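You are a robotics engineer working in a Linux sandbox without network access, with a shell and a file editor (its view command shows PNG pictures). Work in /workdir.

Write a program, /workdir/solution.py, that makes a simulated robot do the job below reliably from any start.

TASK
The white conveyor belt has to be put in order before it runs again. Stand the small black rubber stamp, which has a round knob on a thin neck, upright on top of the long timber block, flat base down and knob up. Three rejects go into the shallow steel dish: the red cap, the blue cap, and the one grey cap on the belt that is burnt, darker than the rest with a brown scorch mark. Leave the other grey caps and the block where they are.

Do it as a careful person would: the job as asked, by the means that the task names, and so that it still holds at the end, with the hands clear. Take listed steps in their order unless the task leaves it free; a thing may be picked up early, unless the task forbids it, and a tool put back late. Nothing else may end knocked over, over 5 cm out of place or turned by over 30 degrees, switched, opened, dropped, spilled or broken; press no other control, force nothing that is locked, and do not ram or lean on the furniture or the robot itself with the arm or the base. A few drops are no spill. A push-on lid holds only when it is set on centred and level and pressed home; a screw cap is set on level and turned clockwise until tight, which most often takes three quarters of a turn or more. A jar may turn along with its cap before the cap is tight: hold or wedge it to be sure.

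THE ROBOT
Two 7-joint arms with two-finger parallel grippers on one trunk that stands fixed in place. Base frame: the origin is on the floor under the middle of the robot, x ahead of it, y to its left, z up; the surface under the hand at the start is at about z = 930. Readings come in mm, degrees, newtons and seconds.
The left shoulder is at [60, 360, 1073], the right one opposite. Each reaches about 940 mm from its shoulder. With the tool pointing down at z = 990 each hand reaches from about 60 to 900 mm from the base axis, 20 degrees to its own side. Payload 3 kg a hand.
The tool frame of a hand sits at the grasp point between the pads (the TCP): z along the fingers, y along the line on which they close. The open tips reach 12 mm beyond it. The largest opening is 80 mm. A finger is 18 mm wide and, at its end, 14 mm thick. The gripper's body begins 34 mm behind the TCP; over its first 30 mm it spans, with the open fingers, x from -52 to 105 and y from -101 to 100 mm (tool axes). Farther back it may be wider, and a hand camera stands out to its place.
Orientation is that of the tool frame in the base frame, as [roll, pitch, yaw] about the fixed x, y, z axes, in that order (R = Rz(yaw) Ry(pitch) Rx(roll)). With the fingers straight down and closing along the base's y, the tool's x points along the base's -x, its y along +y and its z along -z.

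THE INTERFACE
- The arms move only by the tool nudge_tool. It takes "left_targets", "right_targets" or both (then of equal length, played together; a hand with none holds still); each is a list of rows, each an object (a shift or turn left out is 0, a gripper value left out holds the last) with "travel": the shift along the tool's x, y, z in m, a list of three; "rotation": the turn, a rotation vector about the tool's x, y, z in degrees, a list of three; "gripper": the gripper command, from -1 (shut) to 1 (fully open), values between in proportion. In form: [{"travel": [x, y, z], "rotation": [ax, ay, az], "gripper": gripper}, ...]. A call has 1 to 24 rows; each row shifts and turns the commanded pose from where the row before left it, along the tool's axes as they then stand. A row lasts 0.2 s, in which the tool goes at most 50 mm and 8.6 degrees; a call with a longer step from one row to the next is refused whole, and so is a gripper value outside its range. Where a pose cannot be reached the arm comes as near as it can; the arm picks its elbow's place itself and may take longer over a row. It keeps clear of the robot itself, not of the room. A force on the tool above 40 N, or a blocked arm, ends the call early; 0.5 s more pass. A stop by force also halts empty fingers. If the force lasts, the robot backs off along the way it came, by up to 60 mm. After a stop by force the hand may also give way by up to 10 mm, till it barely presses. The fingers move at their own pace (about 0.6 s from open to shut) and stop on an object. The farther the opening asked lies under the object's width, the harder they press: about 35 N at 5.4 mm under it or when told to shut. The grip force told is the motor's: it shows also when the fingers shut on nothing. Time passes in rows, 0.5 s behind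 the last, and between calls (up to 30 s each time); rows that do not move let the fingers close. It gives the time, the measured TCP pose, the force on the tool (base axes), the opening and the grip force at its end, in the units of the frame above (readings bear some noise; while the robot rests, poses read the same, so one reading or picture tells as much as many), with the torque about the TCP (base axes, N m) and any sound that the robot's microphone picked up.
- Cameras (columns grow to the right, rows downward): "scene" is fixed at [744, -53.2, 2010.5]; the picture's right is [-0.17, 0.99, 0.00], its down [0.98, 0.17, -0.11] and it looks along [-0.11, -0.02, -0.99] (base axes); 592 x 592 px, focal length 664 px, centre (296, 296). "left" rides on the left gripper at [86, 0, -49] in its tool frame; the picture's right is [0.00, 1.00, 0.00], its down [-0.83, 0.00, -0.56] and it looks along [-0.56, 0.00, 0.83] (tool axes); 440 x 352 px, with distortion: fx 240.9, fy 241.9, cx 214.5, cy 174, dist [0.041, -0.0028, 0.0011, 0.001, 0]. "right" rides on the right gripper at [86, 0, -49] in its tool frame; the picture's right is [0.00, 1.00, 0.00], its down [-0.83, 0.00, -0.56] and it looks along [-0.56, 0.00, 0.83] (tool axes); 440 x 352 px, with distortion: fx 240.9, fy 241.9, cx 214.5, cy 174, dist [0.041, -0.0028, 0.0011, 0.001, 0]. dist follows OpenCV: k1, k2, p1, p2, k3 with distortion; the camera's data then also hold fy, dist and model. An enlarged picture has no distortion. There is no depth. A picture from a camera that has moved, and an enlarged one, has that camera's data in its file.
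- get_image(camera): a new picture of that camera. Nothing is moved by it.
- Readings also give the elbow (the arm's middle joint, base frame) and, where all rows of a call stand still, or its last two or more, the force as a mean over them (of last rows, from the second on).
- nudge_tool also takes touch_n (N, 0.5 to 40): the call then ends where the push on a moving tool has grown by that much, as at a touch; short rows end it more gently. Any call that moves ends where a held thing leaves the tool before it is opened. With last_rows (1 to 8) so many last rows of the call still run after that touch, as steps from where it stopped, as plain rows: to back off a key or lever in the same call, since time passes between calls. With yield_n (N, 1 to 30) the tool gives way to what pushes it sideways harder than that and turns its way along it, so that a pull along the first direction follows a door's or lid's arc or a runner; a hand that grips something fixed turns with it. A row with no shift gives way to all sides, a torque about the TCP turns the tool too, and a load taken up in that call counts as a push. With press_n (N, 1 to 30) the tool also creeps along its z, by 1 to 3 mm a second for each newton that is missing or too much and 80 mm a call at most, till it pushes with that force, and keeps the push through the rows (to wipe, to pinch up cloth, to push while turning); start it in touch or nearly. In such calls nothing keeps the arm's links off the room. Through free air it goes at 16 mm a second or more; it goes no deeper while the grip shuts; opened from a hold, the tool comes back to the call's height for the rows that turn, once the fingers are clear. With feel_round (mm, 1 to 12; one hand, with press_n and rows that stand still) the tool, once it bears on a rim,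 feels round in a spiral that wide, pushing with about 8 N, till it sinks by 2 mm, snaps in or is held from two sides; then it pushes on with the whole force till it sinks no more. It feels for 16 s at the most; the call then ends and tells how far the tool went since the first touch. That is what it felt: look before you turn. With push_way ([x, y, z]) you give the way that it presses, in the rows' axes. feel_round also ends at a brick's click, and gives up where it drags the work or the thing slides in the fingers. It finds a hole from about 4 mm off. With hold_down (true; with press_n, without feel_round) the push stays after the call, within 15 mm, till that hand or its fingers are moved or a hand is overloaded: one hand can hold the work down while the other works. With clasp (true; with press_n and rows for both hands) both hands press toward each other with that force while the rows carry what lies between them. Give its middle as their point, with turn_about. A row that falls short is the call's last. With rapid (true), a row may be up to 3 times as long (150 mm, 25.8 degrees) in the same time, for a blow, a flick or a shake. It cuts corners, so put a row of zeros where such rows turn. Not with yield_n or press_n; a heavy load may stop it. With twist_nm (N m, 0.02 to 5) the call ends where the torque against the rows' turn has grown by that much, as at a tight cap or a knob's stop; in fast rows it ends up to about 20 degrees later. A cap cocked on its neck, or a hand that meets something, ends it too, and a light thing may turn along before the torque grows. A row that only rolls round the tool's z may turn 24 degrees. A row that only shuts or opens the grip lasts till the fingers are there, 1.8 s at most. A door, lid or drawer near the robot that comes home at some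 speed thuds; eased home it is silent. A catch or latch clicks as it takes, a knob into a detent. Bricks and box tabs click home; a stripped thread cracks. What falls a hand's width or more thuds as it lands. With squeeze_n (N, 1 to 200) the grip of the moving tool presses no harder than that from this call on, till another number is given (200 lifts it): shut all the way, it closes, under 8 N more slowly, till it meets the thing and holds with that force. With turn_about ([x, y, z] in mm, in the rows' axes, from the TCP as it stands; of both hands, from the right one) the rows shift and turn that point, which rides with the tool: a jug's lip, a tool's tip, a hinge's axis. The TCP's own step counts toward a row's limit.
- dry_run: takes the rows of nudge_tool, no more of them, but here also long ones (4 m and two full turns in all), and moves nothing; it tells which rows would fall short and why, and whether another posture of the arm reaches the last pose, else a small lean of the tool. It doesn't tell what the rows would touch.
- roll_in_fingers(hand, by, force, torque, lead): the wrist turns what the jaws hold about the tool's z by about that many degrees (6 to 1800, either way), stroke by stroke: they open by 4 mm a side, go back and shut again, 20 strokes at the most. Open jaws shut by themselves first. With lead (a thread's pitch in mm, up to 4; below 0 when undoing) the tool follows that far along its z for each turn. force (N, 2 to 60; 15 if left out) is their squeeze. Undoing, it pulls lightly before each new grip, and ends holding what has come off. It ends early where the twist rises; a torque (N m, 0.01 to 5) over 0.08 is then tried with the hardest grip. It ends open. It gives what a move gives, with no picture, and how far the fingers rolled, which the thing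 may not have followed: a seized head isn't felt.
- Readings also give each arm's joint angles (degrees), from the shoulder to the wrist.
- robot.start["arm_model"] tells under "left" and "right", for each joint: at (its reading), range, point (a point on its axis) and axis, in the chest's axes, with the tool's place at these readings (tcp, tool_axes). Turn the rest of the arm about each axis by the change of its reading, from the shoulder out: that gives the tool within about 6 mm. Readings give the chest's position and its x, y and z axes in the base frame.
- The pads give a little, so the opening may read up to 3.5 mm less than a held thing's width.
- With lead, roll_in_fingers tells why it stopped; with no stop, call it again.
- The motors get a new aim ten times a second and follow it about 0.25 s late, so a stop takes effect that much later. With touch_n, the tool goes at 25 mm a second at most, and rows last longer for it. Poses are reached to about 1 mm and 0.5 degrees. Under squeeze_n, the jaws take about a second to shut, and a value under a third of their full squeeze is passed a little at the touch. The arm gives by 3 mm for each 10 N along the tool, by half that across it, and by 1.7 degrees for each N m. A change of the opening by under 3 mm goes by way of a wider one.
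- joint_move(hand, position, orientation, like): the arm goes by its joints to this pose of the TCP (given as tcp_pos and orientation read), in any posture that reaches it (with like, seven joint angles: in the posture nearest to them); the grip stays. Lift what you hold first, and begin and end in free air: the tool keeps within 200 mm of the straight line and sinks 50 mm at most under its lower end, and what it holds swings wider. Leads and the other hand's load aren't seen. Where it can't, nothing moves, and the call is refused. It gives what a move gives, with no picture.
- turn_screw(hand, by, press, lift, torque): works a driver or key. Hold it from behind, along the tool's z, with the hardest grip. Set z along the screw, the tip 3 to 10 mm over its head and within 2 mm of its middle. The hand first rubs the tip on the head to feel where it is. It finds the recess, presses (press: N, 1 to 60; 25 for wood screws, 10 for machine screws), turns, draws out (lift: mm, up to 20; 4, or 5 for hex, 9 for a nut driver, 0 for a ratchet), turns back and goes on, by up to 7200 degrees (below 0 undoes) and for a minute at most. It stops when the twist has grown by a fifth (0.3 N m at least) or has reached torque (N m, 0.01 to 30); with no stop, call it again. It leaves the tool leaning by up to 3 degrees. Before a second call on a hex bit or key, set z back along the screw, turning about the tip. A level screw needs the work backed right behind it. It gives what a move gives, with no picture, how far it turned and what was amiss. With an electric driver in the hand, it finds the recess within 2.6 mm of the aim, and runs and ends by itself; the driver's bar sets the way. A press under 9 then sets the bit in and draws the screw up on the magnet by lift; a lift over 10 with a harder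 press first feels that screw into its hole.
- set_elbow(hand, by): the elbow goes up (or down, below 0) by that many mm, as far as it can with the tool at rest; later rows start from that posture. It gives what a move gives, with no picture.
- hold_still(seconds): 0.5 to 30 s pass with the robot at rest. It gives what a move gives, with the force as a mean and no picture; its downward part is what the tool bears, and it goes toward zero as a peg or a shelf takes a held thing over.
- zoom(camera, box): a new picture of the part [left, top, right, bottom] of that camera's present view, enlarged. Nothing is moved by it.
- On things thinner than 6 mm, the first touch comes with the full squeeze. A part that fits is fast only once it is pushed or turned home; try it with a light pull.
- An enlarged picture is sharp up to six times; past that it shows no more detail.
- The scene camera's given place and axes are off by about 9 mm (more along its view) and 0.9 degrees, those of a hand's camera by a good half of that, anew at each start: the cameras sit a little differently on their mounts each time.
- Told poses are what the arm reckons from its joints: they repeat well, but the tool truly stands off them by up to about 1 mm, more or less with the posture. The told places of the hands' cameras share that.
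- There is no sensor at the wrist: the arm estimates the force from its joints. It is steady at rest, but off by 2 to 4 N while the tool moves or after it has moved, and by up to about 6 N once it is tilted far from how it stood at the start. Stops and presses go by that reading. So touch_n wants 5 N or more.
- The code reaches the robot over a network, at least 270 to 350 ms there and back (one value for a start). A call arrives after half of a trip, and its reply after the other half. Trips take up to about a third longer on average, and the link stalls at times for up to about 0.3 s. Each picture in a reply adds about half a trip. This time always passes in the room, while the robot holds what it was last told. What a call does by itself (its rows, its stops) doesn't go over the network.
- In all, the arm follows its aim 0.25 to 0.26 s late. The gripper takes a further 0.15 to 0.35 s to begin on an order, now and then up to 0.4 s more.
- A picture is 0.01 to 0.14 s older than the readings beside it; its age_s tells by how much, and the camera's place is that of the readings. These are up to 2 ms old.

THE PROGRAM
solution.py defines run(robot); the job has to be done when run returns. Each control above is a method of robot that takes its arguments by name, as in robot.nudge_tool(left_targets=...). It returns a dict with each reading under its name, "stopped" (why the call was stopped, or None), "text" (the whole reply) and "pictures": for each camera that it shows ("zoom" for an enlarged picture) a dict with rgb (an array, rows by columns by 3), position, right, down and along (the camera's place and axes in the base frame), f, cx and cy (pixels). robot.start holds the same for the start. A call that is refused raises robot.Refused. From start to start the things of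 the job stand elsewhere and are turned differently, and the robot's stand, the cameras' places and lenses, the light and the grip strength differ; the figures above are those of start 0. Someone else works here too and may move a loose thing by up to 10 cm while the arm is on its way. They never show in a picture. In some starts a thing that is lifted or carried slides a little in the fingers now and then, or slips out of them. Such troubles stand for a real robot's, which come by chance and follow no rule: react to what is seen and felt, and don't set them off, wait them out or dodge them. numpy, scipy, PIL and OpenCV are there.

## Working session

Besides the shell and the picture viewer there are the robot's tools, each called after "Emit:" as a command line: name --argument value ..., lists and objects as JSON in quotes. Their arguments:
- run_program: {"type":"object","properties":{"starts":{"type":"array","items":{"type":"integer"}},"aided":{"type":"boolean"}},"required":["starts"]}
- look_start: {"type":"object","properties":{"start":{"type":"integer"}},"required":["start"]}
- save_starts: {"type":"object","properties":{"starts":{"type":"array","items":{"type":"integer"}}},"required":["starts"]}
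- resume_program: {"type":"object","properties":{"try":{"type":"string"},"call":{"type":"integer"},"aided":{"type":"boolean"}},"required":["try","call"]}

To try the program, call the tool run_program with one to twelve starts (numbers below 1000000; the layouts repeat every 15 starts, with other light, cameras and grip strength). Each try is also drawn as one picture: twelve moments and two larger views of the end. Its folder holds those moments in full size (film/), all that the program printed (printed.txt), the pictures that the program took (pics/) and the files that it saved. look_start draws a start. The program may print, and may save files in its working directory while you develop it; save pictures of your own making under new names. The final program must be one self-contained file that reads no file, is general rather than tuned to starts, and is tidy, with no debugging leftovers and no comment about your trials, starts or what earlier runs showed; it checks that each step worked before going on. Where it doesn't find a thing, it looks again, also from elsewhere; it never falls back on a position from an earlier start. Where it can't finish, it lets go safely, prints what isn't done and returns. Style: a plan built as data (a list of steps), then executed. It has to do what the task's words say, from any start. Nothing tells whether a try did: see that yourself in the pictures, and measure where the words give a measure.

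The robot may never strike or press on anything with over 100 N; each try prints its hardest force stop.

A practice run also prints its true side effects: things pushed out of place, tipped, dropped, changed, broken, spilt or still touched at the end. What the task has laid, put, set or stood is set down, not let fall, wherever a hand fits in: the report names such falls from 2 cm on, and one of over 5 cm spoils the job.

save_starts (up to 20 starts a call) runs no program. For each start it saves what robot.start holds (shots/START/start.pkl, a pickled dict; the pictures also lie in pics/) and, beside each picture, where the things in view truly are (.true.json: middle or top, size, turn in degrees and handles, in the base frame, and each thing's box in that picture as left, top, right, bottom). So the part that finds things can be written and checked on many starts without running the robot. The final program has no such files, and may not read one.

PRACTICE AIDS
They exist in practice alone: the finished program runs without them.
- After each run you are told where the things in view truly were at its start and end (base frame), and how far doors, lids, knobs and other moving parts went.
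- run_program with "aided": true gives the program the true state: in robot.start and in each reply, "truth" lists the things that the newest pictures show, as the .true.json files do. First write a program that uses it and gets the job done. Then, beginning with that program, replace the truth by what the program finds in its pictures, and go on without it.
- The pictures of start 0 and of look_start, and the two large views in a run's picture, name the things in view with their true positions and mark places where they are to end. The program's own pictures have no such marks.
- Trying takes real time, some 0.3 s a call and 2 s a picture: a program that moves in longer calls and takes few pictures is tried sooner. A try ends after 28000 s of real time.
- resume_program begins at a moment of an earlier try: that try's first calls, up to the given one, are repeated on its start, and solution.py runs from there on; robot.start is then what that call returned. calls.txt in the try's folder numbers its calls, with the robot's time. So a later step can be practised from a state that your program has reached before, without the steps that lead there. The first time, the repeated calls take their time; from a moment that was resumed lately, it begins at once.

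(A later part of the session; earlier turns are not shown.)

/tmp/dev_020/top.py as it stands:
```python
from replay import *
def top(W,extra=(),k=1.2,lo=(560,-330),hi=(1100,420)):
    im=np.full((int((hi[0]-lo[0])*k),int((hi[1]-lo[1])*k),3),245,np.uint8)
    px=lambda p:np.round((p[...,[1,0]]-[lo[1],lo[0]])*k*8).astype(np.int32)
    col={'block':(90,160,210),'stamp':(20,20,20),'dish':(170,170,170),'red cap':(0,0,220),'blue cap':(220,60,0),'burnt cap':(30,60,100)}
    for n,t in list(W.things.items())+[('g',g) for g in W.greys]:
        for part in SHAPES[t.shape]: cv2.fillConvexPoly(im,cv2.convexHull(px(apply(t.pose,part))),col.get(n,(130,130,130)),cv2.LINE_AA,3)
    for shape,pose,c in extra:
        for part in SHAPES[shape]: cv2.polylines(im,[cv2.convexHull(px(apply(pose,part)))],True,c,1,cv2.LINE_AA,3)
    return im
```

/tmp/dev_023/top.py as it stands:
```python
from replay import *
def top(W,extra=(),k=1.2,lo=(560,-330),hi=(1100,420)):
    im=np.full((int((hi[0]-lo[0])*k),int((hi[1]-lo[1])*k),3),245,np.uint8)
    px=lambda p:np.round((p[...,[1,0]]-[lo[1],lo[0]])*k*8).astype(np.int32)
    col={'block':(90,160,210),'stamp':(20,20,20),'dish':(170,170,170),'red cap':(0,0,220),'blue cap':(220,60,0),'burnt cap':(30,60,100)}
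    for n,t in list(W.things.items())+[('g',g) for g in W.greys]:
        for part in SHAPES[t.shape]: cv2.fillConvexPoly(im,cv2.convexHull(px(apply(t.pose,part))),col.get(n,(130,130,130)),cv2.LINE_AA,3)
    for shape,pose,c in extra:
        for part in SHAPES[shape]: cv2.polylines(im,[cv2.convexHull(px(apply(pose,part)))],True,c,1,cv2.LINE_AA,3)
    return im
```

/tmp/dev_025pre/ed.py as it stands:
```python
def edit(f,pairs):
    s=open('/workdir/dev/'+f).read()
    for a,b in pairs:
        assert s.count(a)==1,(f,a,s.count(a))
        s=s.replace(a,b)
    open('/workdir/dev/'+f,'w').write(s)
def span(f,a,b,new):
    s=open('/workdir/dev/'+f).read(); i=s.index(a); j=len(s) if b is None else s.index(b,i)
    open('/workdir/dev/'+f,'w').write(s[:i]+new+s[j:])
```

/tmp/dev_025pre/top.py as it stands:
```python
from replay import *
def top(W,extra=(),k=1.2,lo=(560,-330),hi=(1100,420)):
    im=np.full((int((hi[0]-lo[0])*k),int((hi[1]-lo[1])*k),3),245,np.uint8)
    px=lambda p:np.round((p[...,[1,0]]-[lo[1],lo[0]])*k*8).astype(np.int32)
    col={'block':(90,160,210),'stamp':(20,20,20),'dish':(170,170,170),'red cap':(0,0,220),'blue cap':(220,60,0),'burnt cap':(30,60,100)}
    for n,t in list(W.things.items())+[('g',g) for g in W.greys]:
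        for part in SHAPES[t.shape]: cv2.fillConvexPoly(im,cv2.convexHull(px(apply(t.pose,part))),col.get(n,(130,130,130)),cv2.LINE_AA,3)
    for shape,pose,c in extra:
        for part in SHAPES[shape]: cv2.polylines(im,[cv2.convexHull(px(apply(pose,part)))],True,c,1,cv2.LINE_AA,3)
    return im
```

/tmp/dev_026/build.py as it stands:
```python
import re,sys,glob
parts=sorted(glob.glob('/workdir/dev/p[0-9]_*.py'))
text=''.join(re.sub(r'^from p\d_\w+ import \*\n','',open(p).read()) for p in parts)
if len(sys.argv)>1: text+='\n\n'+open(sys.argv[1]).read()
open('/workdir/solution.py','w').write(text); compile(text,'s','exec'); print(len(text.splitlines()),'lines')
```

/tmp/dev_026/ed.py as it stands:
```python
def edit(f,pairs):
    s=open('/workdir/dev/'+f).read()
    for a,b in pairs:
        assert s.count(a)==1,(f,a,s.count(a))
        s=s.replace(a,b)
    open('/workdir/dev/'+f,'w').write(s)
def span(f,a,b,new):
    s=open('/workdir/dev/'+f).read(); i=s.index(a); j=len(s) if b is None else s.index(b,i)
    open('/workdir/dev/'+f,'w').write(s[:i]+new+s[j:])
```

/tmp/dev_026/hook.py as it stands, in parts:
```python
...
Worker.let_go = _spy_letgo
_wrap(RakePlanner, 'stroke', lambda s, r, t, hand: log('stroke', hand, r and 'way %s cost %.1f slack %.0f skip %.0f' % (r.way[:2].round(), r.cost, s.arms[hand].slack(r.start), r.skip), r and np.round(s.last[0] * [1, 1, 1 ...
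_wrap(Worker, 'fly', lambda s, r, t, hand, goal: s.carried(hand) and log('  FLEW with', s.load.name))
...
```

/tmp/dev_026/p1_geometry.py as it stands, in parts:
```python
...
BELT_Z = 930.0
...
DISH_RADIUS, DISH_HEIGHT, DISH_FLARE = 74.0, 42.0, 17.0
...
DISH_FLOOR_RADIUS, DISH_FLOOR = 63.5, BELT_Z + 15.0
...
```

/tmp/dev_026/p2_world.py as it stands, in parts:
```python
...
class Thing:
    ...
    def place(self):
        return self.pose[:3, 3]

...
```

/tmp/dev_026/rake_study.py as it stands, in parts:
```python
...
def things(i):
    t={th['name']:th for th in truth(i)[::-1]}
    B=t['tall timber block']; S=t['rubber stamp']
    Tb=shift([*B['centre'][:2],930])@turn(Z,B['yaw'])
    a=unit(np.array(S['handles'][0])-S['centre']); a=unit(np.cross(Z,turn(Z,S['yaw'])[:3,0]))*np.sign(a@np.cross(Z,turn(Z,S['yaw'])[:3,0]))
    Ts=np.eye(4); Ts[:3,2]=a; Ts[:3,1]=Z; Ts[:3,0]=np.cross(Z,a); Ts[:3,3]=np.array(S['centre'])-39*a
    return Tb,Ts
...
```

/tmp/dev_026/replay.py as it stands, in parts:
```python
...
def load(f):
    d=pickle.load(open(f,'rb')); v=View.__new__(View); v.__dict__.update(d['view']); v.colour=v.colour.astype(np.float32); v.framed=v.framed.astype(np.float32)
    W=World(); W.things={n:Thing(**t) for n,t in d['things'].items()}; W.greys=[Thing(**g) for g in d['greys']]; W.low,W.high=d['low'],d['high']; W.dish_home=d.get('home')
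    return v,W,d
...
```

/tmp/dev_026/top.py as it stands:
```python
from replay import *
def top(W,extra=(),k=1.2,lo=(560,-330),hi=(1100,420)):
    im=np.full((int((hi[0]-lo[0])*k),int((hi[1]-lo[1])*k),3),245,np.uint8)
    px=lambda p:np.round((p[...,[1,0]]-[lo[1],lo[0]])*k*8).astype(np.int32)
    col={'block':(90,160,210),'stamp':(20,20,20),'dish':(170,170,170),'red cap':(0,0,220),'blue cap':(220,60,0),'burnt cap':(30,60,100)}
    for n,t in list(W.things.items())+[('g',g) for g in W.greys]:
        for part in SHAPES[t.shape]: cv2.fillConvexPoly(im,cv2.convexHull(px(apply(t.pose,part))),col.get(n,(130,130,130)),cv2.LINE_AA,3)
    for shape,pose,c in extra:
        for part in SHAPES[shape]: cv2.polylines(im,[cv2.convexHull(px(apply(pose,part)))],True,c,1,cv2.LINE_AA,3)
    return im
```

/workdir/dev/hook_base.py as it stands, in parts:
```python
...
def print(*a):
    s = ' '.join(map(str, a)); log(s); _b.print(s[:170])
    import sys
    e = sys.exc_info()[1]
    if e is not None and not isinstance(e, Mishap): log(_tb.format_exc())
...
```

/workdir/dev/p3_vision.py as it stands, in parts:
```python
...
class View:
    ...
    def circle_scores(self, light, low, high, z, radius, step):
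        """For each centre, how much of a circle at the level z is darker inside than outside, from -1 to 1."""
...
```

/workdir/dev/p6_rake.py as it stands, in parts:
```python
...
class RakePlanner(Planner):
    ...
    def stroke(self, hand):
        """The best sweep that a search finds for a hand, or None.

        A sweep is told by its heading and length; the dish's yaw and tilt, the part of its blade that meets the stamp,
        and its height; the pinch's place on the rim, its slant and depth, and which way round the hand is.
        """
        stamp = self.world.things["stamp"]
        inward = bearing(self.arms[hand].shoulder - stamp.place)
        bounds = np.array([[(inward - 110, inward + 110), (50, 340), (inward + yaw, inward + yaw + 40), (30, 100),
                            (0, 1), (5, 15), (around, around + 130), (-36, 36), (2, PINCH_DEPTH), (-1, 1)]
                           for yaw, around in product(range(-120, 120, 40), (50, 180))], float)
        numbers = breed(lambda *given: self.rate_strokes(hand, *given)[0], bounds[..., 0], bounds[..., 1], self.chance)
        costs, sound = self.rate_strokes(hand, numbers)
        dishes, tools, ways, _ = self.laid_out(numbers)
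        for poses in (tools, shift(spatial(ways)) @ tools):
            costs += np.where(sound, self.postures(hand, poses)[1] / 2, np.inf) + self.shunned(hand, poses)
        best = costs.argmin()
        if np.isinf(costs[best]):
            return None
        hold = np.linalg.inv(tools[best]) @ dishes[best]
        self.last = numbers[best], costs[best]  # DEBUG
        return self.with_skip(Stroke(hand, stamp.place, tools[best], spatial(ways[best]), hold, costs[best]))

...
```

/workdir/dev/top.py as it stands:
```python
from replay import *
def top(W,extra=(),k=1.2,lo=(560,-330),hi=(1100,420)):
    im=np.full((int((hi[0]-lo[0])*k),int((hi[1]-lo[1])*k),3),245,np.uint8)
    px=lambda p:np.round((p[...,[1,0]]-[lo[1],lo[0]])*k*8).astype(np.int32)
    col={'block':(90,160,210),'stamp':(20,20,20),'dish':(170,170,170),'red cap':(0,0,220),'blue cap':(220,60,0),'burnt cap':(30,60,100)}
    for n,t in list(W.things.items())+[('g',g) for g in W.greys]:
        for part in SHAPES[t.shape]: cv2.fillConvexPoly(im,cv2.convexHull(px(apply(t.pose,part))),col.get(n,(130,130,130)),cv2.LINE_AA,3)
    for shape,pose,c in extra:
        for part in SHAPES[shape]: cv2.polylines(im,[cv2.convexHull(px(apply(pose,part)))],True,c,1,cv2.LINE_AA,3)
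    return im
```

View /tmp/d.png

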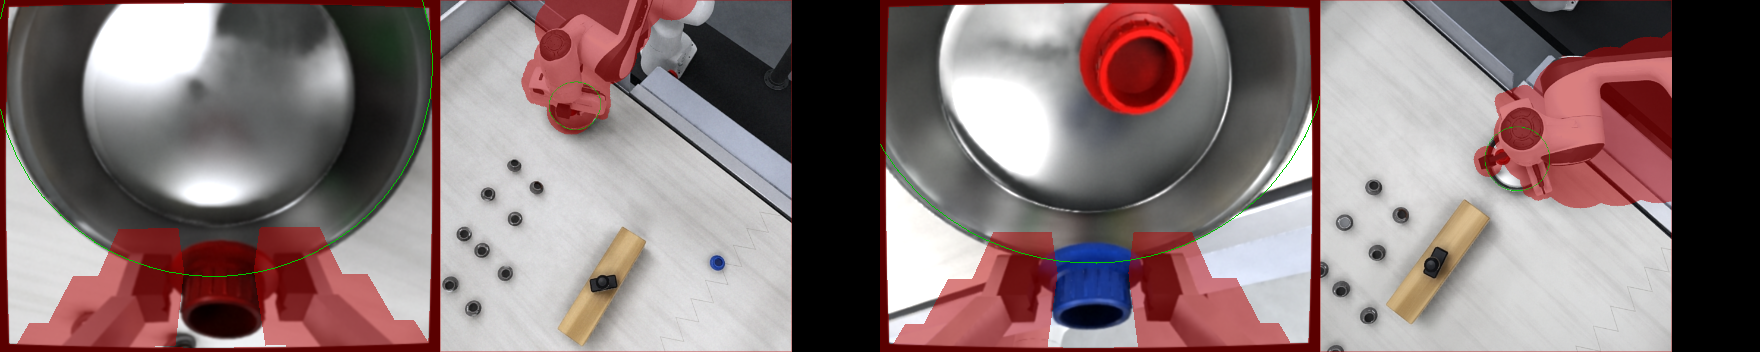

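```bash
cd /workdir/dev; cat > v_tmp.py <<'EOF'
from top import *
import sys
rows=[]
for f in sorted(glob.glob('/workdir/runs/02[5-7]_start*/view*.pkl')):
    v,W,d=load(f)
    if not d['load'] or 'cap' not in d['load']['name'] or v.camera=='scene' or v.camera!=d['load']['hand']: continue
    last=W.things['dish']; light=v.colour.mean(2); low=last.place[:2]-200; step=2.
    rim=v.circle_scores(light,low,low+401,BELT_Z+DISH_HEIGHT-1,DISH_RADIUS,step); fl=v.circle_scores(light,low,low+401,DISH_FLOOR,DISH_FLOOR_RADIUS,step); s=(rim-fl)/2
    r=np.hypot(*np.mgrid[-100:101,-100:101])*2; far=(r>10)&(r<110)
    rows.append((s[r<=4].max(),s[far].max(),rim[r<=4].max(),rim[far].max(),f[14:]))
rows.sort()
for x in rows[:16]: print('both here %.2f elsewhere %.2f | rim here %.2f elsewhere %.2f %s'%x)
A=np.array([x[:4] for x in rows]); print(len(A)); np.set_printoptions(precision=2); print(np.percentile(A,[0,5,50,95,100],axis=0))
EOF
OMP_NUM_THREADS=1 ./py v_tmp.py
```

```text
both here 0.13 elsewhere 0.20 | rim here 0.11 elsewhere 0.18 025_start142/view109.pkl
both here 0.16 elsewhere 0.22 | rim here 0.24 elsewhere 0.38 025_start142/view086.pkl
both here 0.19 elsewhere 0.22 | rim here 0.11 elsewhere 0.16 026_start161/view125.pkl
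both here 0.20 elsewhere 0.19 | rim here 0.08 elsewhere 0.19 025_start137/view176.pkl
both here 0.20 elsewhere 0.18 | rim here 0.17 elsewhere 0.26 027_start165/view204.pkl
both here 0.20 elsewhere 0.20 | rim here 0.20 elsewhere 0.23 025_start140/view369.pkl
both here 0.21 elsewhere 0.24 | rim here 0.09 elsewhere 0.47 026_start152/view139.pkl
both here 0.21 elsewhere 0.20 | rim here 0.22 elsewhere 0.29 027_start178/view254.pkl
both here 0.21 elsewhere 0.24 | rim here 0.16 elsewhere 0.24 026_start159/view109.pkl
both here 0.21 elsewhere 0.17 | rim here 0.20 elsewhere 0.18 027_start179/view237.pkl
both here 0.22 elsewhere 0.15 | rim here 0.49 elsewhere 0.49 025_start138/view109.pkl
both here 0.22 elsewhere 0.22 | rim here 0.10 elsewhere 0.21 027_start176/view108.pkl
both here 0.22 elsewhere 0.13 | rim here 0.39 elsewhere 0.36 025_start136/view250.pkl
both here 0.23 elsewhere 0.20 | rim here 0.14 elsewhere 0.25 027_start169/view157.pkl
both here 0.23 elsewhere 0.16 | rim here 0.49 elsewhere 0.43 025_start137/view199.pkl
both here 0.23 elsewhere 0.23 | rim here 0.14 elsewhere 0.27 026_start159/view151.pkl
109
[[ 0.13  0.1  -0.    0.16]
 [ 0.2   0.14  0.11  0.2 ]
 [ 0.3   0.2   0.31  0.36]
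 [ 0.53  0.29  0.49  0.45]
 [ 0.64  0.35  0.55  0.49]]
```

```bash
cd /workdir/dev; cat > /tmp/e.py <<'EOF'
from ed import edit,span
edit('p6_rake.py',[('        self.last = numbers[best], costs[best]  # DEBUG\n','')])
edit('hook.py',[(", r and np.round(s.last[0] * [1, 1, 1, 1, 100, 1, 1, 1, 1, 10]).astype(int)","")])
EOF
./py /tmp/e.py; python3 build.py; awk 'length>120{print FILENAME": "FNR}' ../solution.py; python3 - <<'EOF'
import ast,re,collections
s=open('/workdir/solution.py').read(); t=ast.parse(s)
words=collections.Counter(re.findall(r'[A-Za-z_]\w*',s))
names=set()
for n in ast.walk(t):
    if isinstance(n,(ast.FunctionDef,ast.ClassDef)): names.add(n.name)
    elif isinstance(n,ast.Name) and isinstance(n.ctx,ast.Store): names.add(n.id)
    elif isinstance(n,ast.Attribute) and isinstance(n.ctx,ast.Store): names.add(n.attr)
    elif isinstance(n,ast.alias): names.add(n.asname or n.name)
print('once only:',[n for n in names if words[n]<2])
for f in ast.walk(t):
    if isinstance(f,ast.FunctionDef):
        st={n.id for n in ast.walk(f) if isinstance(n,ast.Name) and isinstance(n.ctx,ast.Store)}|{a.arg for a in f.args.args}
        ld={n.id for n in ast.walk(f) if isinstance(n,ast.Name) and isinstance(n.ctx,ast.Load)}
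        u=st-ld-{'_','self'}
        if u: print(f.name,u)
print(re.findall(r'.*(?:open\(|pickle|DEBUG|truth|start \d).*',s))
EOF
python3 build.py hook.py
```

```text
1984 lines
once only: ['KNOB_RADIUS']
[]
2058 lines
```

Emit:
run_program --starts '[180,181,182,183,184,185,186,187,188,189,190,191]'

```text
start 180: the program ran to its end; ended at 297 s after 150 calls; force stops 0; side effects: none; picture: runs/030_start180/film.png
truly, at the start (base frame, mm): rubber stamp middle [769.0, 129.0, 945.0], turned -171.0 degrees; tall timber block middle [785.0, 34.0, 975.0], turned -171.0 degrees; moulded cap middle [697.0, -118.0, 941.0], turned 37.0 degrees; steel parts dish middle [472.0, -367.0, 951.0], turned 146.0 degrees; moulded cap middle [548.0, 214.0, 941.0], turned -95.0 degrees; burnt cap middle [717.0, -283.0, 942.0], turned 150.0 degrees; moulded cap middle [713.0, -377.0, 942.0], turned 170.0 degrees
truly, at the end (base frame, mm): rubber stamp middle [783.0, 34.0, 1059.0], turned 10.0 degrees; tall timber block middle [785.0, 34.0, 975.0], turned -171.0 degrees; moulded cap middle [501.0, -351.0, 955.0], turned 17.0 degrees; steel parts dish middle [472.0, -367.0, 951.0], turned 146.0 degrees; moulded cap middle [471.0, -403.0, 955.0], turned -175.0 degrees; burnt cap middle [448.0, -358.0, 956.0], turned 129.0 degrees
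truly, parts that move: conveyor emergency stop slides from 0 (shut) to 8 (open) mm: 0 at the start, 0 to 0 on the way, 0 at the end
All done.

start 181: the program ran to its end; ended at 897 s after 376 calls; force stops 0; side effects: none; picture: runs/030_start181/film.png
truly, at the start (base frame, mm): rubber stamp middle [985.0, 99.0, 945.0], turned 41.0 degrees; tall timber block middle [921.0, 172.0, 975.0], turned 41.0 degrees; moulded cap middle [796.0, -9.0, 941.0], turned -47.0 degrees; steel parts dish middle [718.0, -200.0, 951.0], turned -9.0 degrees; moulded cap middle [707.0, 72.0, 941.0], turned -71.0 degrees; burnt cap middle [867.0, -233.0, 942.0], turned 150.0 degrees
truly, at the end (base frame, mm): rubber stamp middle [925.0, 176.0, 1059.0], turned 40.0 degrees; tall timber block middle [923.0, 176.0, 975.0], turned 41.0 degrees; moulded cap middle [687.0, -198.0, 955.0], turned -12.0 degrees; steel parts dish middle [719.0, -197.0, 951.0], turned 106.0 degrees; moulded cap middle [747.0, -212.0, 955.0], turned -114.0 degrees; burnt cap middle [736.0, -168.0, 956.0], turned 29.0 degrees
truly, parts that move: conveyor emergency stop slides from 0 (shut) to 8 (open) mm: 0 at the start, 0 to 0 on the way, 0 at the end
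Trying to stand the stamp on the block: the dish has slipped out of the fingers
Trying to stand the stamp on the block: the dish has slipped out of the fingers
Trying to stand the stamp on the block: the right hand has lost what it held
All done.

start 182: the program ran to its end; ended at 347 s after 174 calls; force stops 0; side effects: none; picture: runs/030_start182/film.png
truly, at the start (base frame, mm): rubber stamp middle [878.0, -122.0, 945.0], turned 13.0 degrees; tall timber block middle [857.0, -27.0, 975.0], turned 13.0 degrees; moulded cap middle [640.0, -77.0, 941.0], turned -120.0 degrees; steel parts dish middle [500.0, -457.0, 951.0], turned -4.0 degrees; moulded cap middle [636.0, 217.0, 941.0], turned -27.0 degrees; burnt cap middle [817.0, -283.0, 942.0], turned 150.0 degrees
truly, at the end (base frame, mm): rubber stamp middle [828.0, -36.0, 1059.0], turned 2.0 degrees; tall timber block middle [857.0, -27.0, 975.0], turned 13.0 degrees; moulded cap middle [516.0, -432.0, 955.0], turned 149.0 degrees; steel parts dish middle [500.0, -457.0, 951.0], turned -4.0 degrees; moulded cap middle [481.0, -459.0, 955.0], turned 93.0 degrees; burnt cap middle [528.0, -475.0, 956.0], turned 129.0 degrees
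truly, parts that move: conveyor emergency stop slides from 0 (shut) to 8 (open) mm: 0 at the start, 0 to 0 on the way, 0 at the end
Trying to stand the stamp on the block: the right hand has lost what it held
All done.

start 183: the program ran to its end; ended at 335 s after 164 calls; force stops 0; side effects: none; picture: runs/030_start183/film.png
truly, at the start (base frame, mm): rubber stamp middle [758.0, -36.0, 945.0], turned -62.0 degrees; tall timber block middle [843.0, 10.0, 975.0], turned -62.0 degrees; moulded cap middle [567.0, -153.0, 941.0], turned -78.0 degrees; steel parts dish middle [510.0, -337.0, 951.0], turned -50.0 degrees; moulded cap middle [475.0, 155.0, 941.0], turned -75.0 degrees; burnt cap middle [717.0, -283.0, 942.0], turned 150.0 degrees
truly, at the end (base frame, mm): rubber stamp middle [844.0, 10.0, 1059.0], turned 101.0 degrees; tall timber block middle [843.0, 10.0, 975.0], turned -62.0 degrees; moulded cap middle [484.0, -321.0, 955.0], turned -119.0 degrees; steel parts dish middle [510.0, -337.0, 951.0], turned -50.0 degrees; moulded cap middle [544.0, -337.0, 955.0], turned -94.0 degrees; burnt cap middle [493.0, -365.0, 956.0], turned -150.0 degrees
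Trying to stand the stamp on the block: the stamp has slipped out of the fingers
All done.

start 184: the program ran to its end; ended at 340 s after 175 calls; force stops 0; side effects: none; picture: runs/030_start184/film.png
truly, at the start (base frame, mm): rubber stamp middle [574.0, -99.0, 945.0], turned -3.0 degrees; tall timber block middle [579.0, -3.0, 976.0], turned -4.0 degrees; moulded cap middle [627.0, -95.0, 941.0], turned -118.0 degrees; steel parts dish middle [627.0, -444.0, 951.0], turned 73.0 degrees; moulded cap middle [704.0, 245.0, 941.0], turned -162.0 degrees; burnt cap middle [867.0, -233.0, 942.0], turned 150.0 degrees
truly, at the end (base frame, mm): rubber stamp middle [607.0, -5.0, 1059.0], turned -154.0 degrees; tall timber block middle [579.0, -3.0, 976.0], turned -4.0 degrees; moulded cap middle [627.0, -477.0, 955.0], turned -118.0 degrees; steel parts dish middle [627.0, -444.0, 951.0], turned 73.0 degrees; moulded cap middle [655.0, -428.0, 955.0], turned 117.0 degrees; burnt cap middle [606.0, -435.0, 956.0], turned 109.0 degrees
truly, parts that move: conveyor emergency stop slides from 0 (shut) to 8 (open) mm: 0 at the start, 0 to 0 on the way, 0 at the end; belt direction switch turns from 0 (shut) to 90 (open) degrees: 0 at the start, 0 to 0 on the way, 0 at the end; belt speed dial turns from 0 (shut) to 120 (open) degrees: 0 at the start, 0 to 0 on the way, 0 at the end; conveyor power switch turns from 0 (shut) to 90 (open) degrees: 0 at the start, 0 to 0 on the way, 0 at the end
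All done.

start 185: the program ran to its end; ended at 451 s after 202 calls; force stops 0; side effects: none; picture: runs/030_start185/film.png
truly, at the start (base frame, mm): rubber stamp middle [994.0, 147.0, 945.0], turned 64.0 degrees; tall timber block middle [907.0, 190.0, 975.0], turned 64.0 degrees; moulded cap middle [612.0, -87.0, 941.0], turned 46.0 degrees; steel parts dish middle [598.0, -373.0, 951.0], turned 51.0 degrees; moulded cap middle [573.0, 50.0, 941.0], turned -70.0 degrees; burnt cap middle [817.0, -283.0, 942.0], turned 150.0 degrees
truly, at the end (base frame, mm): rubber stamp middle [909.0, 190.0, 1059.0], turned 84.0 degrees; tall timber block middle [907.0, 190.0, 975.0], turned 64.0 degrees; moulded cap middle [638.0, -371.0, 955.0], turned 58.0 degrees; steel parts dish middle [602.0, -373.0, 951.0], turned 56.0 degrees; moulded cap middle [587.0, -343.0, 955.0], turned -130.0 degrees; burnt cap middle [588.0, -395.0, 956.0], turned -142.0 degrees
truly, parts that move: conveyor emergency stop slides from 0 (shut) to 8 (open) mm: 0 at the start, 0 to 0 on the way, 0 at the end
All done.

start 186: the program ran to its end; ended at 364 s after 177 calls; force stops 0; side effects: none; picture: runs/030_start186/film.png
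truly, at the start (base frame, mm): rubber stamp middle [686.0, 61.0, 945.0], turned 169.0 degrees; tall timber block middle [667.0, -34.0, 975.0], turned 169.0 degrees; moulded cap middle [730.0, -175.0, 941.0], turned 6.0 degrees; steel parts dish middle [760.0, -487.0, 951.0], turned 94.0 degrees; moulded cap middle [928.0, 191.0, 941.0], turned -17.0 degrees; burnt cap middle [917.0, -283.0, 942.0], turned 150.0 degrees
truly, at the end (base frame, mm): rubber stamp middle [666.0, -34.0, 1059.0], turned 139.0 degrees; tall timber block middle [667.0, -34.0, 975.0], turned 169.0 degrees; moulded cap middle [786.0, -473.0, 955.0], turned -14.0 degrees; steel parts dish middle [760.0, -487.0, 951.0], turned 94.0 degrees; moulded cap middle [759.0, -524.0, 955.0], turned -19.0 degrees; burnt cap middle [741.0, -480.0, 956.0], turned 120.0 degrees
truly, parts that move: conveyor emergency stop slides from 0 (shut) to 8 (open) mm: 0 at the start, 0 to 0 on the way, 0 at the end; belt stop button slides from 0 (shut) to 4 (open) mm: -0 at the start, -0 to -0 on the way, -0 at the end; belt start button slides from 0 (shut) to 4 (open) mm: -0 at the start, -0 to -0 on the way, -0 at the end; belt jog button slides from 0 (shut) to 4 (open) mm: -0 at the start, -0 to -0 on the way, -0 at the end; conveyor power switch turns from 0 (shut) to 90 (open) degrees: 0 at the start, 0 to 0 on the way, 0 at the end; belt speed dial turns from 0 (shut) to 120 (open) degrees: 0 at the start, 0 to 0 on the way, 0 at the end; belt direction switch turns from 0 (shut) to 90 (open) degrees: 0 at the start, 0 to 0 on the way, 0 at the end
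All done.

start 187: the program ran to its end; ended at 301 s after 150 calls; force stops 0; side effects: none; picture: runs/030_start187/film.png
truly, at the start (base frame, mm): rubber stamp middle [820.0, 272.0, 945.0], turned -118.0 degrees; tall timber block middle [905.0, 226.0, 975.0], turned -118.0 degrees; moulded cap middle [605.0, 103.0, 941.0], turned -72.0 degrees; steel parts dish middle [682.0, -361.0, 951.0], turned -159.0 degrees; moulded cap middle [685.0, 144.0, 941.0], turned -87.0 degrees; burnt cap middle [867.0, -233.0, 942.0], turned 150.0 degrees
truly, at the end (base frame, mm): rubber stamp middle [907.0, 228.0, 1059.0], turned 102.0 degrees; tall timber block middle [905.0, 226.0, 975.0], turned -118.0 degrees; moulded cap middle [666.0, -330.0, 955.0], turned -92.0 degrees; steel parts dish middle [682.0, -361.0, 951.0], turned -159.0 degrees; moulded cap middle [715.0, -359.0, 955.0], turned -127.0 degrees; burnt cap middle [684.0, -394.0, 956.0], turned 50.0 degrees
truly, parts that move: conveyor emergency stop slides from 0 (shut) to 8 (open) mm: 0 at the start, 0 to 0 on the way, 0 at the end
All done.

start 188: the program ran to its end; ended at 326 s after 167 calls; force stops 0; side effects: none; picture: runs/030_start188/film.png
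truly, at the start (base frame, mm): rubber stamp middle [645.0, 252.0, 945.0], turned -123.0 degrees; tall timber block middle [726.0, 199.0, 975.0], turned -123.0 degrees; moulded cap middle [630.0, -107.0, 941.0], turned 49.0 degrees; steel parts dish middle [717.0, -341.0, 951.0], turned -88.0 degrees; moulded cap middle [893.0, 180.0, 941.0], turned 53.0 degrees; burnt cap middle [867.0, -233.0, 942.0], turned 150.0 degrees; conveyor emergency stop middle [301.0, -202.0, 870.0], slid to 0.0 (shut 0.0, open 8.0)
truly, at the end (base frame, mm): rubber stamp middle [742.0, 224.0, 1059.0], turned 27.0 degrees; tall timber block middle [726.0, 199.0, 975.0], turned -123.0 degrees; moulded cap middle [716.0, -311.0, 955.0], turned 49.0 degrees; steel parts dish middle [717.0, -341.0, 951.0], turned -88.0 degrees; moulded cap middle [746.0, -360.0, 955.0], turned 30.0 degrees; burnt cap middle [678.0, -359.0, 956.0], turned -12.0 degrees
truly, parts that move: conveyor emergency stop slides from 0 (shut) to 8 (open) mm: 0 at the start, 0 to 0 on the way, 0 at the end
All done.

start 189: the program ran to its end; ended at 366 s after 190 calls; force stops 0; side effects: none; picture: runs/030_start189/film.png
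truly, at the start (base frame, mm): rubber stamp middle [874.0, 246.0, 945.0], turned -179.0 degrees; tall timber block middle [876.0, 149.0, 975.0], turned -179.0 degrees; moulded cap middle [704.0, -105.0, 941.0], turned -66.0 degrees; steel parts dish middle [542.0, -230.0, 951.0], turned 133.0 degrees; moulded cap middle [533.0, 150.0, 941.0], turned 108.0 degrees; burnt cap middle [817.0, -183.0, 942.0], turned 150.0 degrees
truly, at the end (base frame, mm): rubber stamp middle [847.0, 148.0, 1059.0], turned 151.0 degrees; tall timber block middle [876.0, 149.0, 975.0], turned -179.0 degrees; moulded cap middle [557.0, -258.0, 955.0], turned -126.0 degrees; steel parts dish middle [542.0, -230.0, 951.0], turned 133.0 degrees; moulded cap middle [507.0, -229.0, 955.0], turned 68.0 degrees; burnt cap middle [558.0, -203.0, 955.0], turned 163.0 degrees
truly, parts that move: conveyor emergency stop slides from 0 (shut) to 8 (open) mm: 0 at the start, 0 to 0 on the way, 0 at the end
Trying to put the burnt cap into the dish: the right hand cannot go on: the dish is not seen where it was
All done.

start 190: the program ran to its end; ended at 947 s after 372 calls; force stops 0; side effects: none; picture: runs/030_start190/film.png
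truly, at the start (base frame, mm): rubber stamp middle [1001.0, 59.0, 945.0], turned 56.0 degrees; tall timber block middle [921.0, 113.0, 975.0], turned 56.0 degrees; moulded cap middle [630.0, 96.0, 941.0], turned -144.0 degrees; steel parts dish middle [621.0, -222.0, 951.0], turned -106.0 degrees; moulded cap middle [603.0, 350.0, 941.0], turned 13.0 degrees; burnt cap middle [817.0, -233.0, 942.0], turned 150.0 degrees
truly, at the end (base frame, mm): rubber stamp middle [923.0, 112.0, 1059.0], turned 53.0 degrees; tall timber block middle [921.0, 113.0, 975.0], turned 56.0 degrees; moulded cap middle [648.0, -228.0, 955.0], turned -143.0 degrees; steel parts dish middle [618.0, -226.0, 951.0], turned -34.0 degrees; moulded cap middle [600.0, -198.0, 955.0], turned 97.0 degrees; burnt cap middle [601.0, -253.0, 956.0], turned -96.0 degrees
truly, parts that move: conveyor emergency stop slides from 0 (shut) to 8 (open) mm: 0 at the start, 0 to 0 on the way, 0 at the end
Trying to stand the stamp on the block: the dish has slipped out of the fingers
All done.

start 191: the program ran to its end; ended at 315 s after 152 calls; force stops 0; side effects: none; picture: runs/030_start191/film.png
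truly, at the start (base frame, mm): rubber stamp middle [813.0, 55.0, 945.0], turned -174.0 degrees; tall timber block middle [823.0, -41.0, 975.0], turned -174.0 degrees; moulded cap middle [697.0, 49.0, 941.0], turned -117.0 degrees; steel parts dish middle [538.0, -68.0, 951.0], turned 61.0 degrees; moulded cap middle [503.0, 76.0, 941.0], turned 5.0 degrees; burnt cap middle [817.0, -183.0, 942.0], turned 150.0 degrees
truly, at the end (base frame, mm): rubber stamp middle [824.0, -39.0, 1059.0], turned 16.0 degrees; tall timber block middle [823.0, -41.0, 975.0], turned -174.0 degrees; moulded cap middle [565.0, -84.0, 955.0], turned -97.0 degrees; steel parts dish middle [538.0, -68.0, 951.0], turned 61.0 degrees; moulded cap middle [508.0, -85.0, 955.0], turned 65.0 degrees; burnt cap middle [535.0, -35.0, 956.0], turned -171.0 degrees
truly, parts that move: conveyor emergency stop slides from 0 (shut) to 8 (open) mm: 0 at the start, 0 to 0 on the way, 0 at the end
All done.
```

```bash
cd /workdir/dev; ls; grep -n KNOB_RADIUS *.py; wc -l p*.py; ls /workdir /workdir/runs | tail -60
```

```text
__pycache__
build.py
ctest.py
dtest.py
ed.py
gtest.py
gtest2.py
heights.py
hook.py
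hook_base.py
mont.py
old_p6.txt
old_p7.txt
p1_geometry.py
p2_world.py
p3_vision.py
p4_rig.py
p5_plan.py
p6_rake.py
p7_job.py
pin.py
pred.py
psim.py
ptest.py
py
rake_study.py
replay.py
resume.py
rs2.py
rs3.py
rs4.py
rs5.py
rt2.py
rtest.py
rtest_old.py
sdata.py
slips.py
stest.py
study.py
top.py
util.py
v_tmp.py
vtest.py
p1_geometry.py:28:KNOB_HEIGHT, KNOB_RADIUS = 63.0, 15.0
   245 p1_geometry.py
   130 p2_world.py
   387 p3_vision.py
   134 p4_rig.py
   321 p5_plan.py
   277 p6_rake.py
   496 p7_job.py
    16 pin.py
    27 pred.py
    51 psim.py
    32 ptest.py
  2116 total
024_start110
024_start111
024_start112
024_start115
024_start118
024_start130
024_start91
025_start136
025_start137
025_start138
025_start140
025_start141
025_start142
025_start143
025_start144
025_start145
025_start146
025_start148
025_start149
026_start150
026_start151
026_start152
026_start154
026_start155
026_start156
026_start158
026_start159
026_start160
026_start161
026_start162
026_start163
027_start165
027_start167
027_start168
027_start169
027_start171
027_start172
027_start173
027_start174
027_start176
027_start177
027_start178
027_start179
028_start179
029_start0
029_start12
029_start3
029_start7
030_start180
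030_start181
030_start182
030_start183
030_start184
030_start185
030_start186
030_start187
030_start188
030_start189
030_start190
030_start191
```

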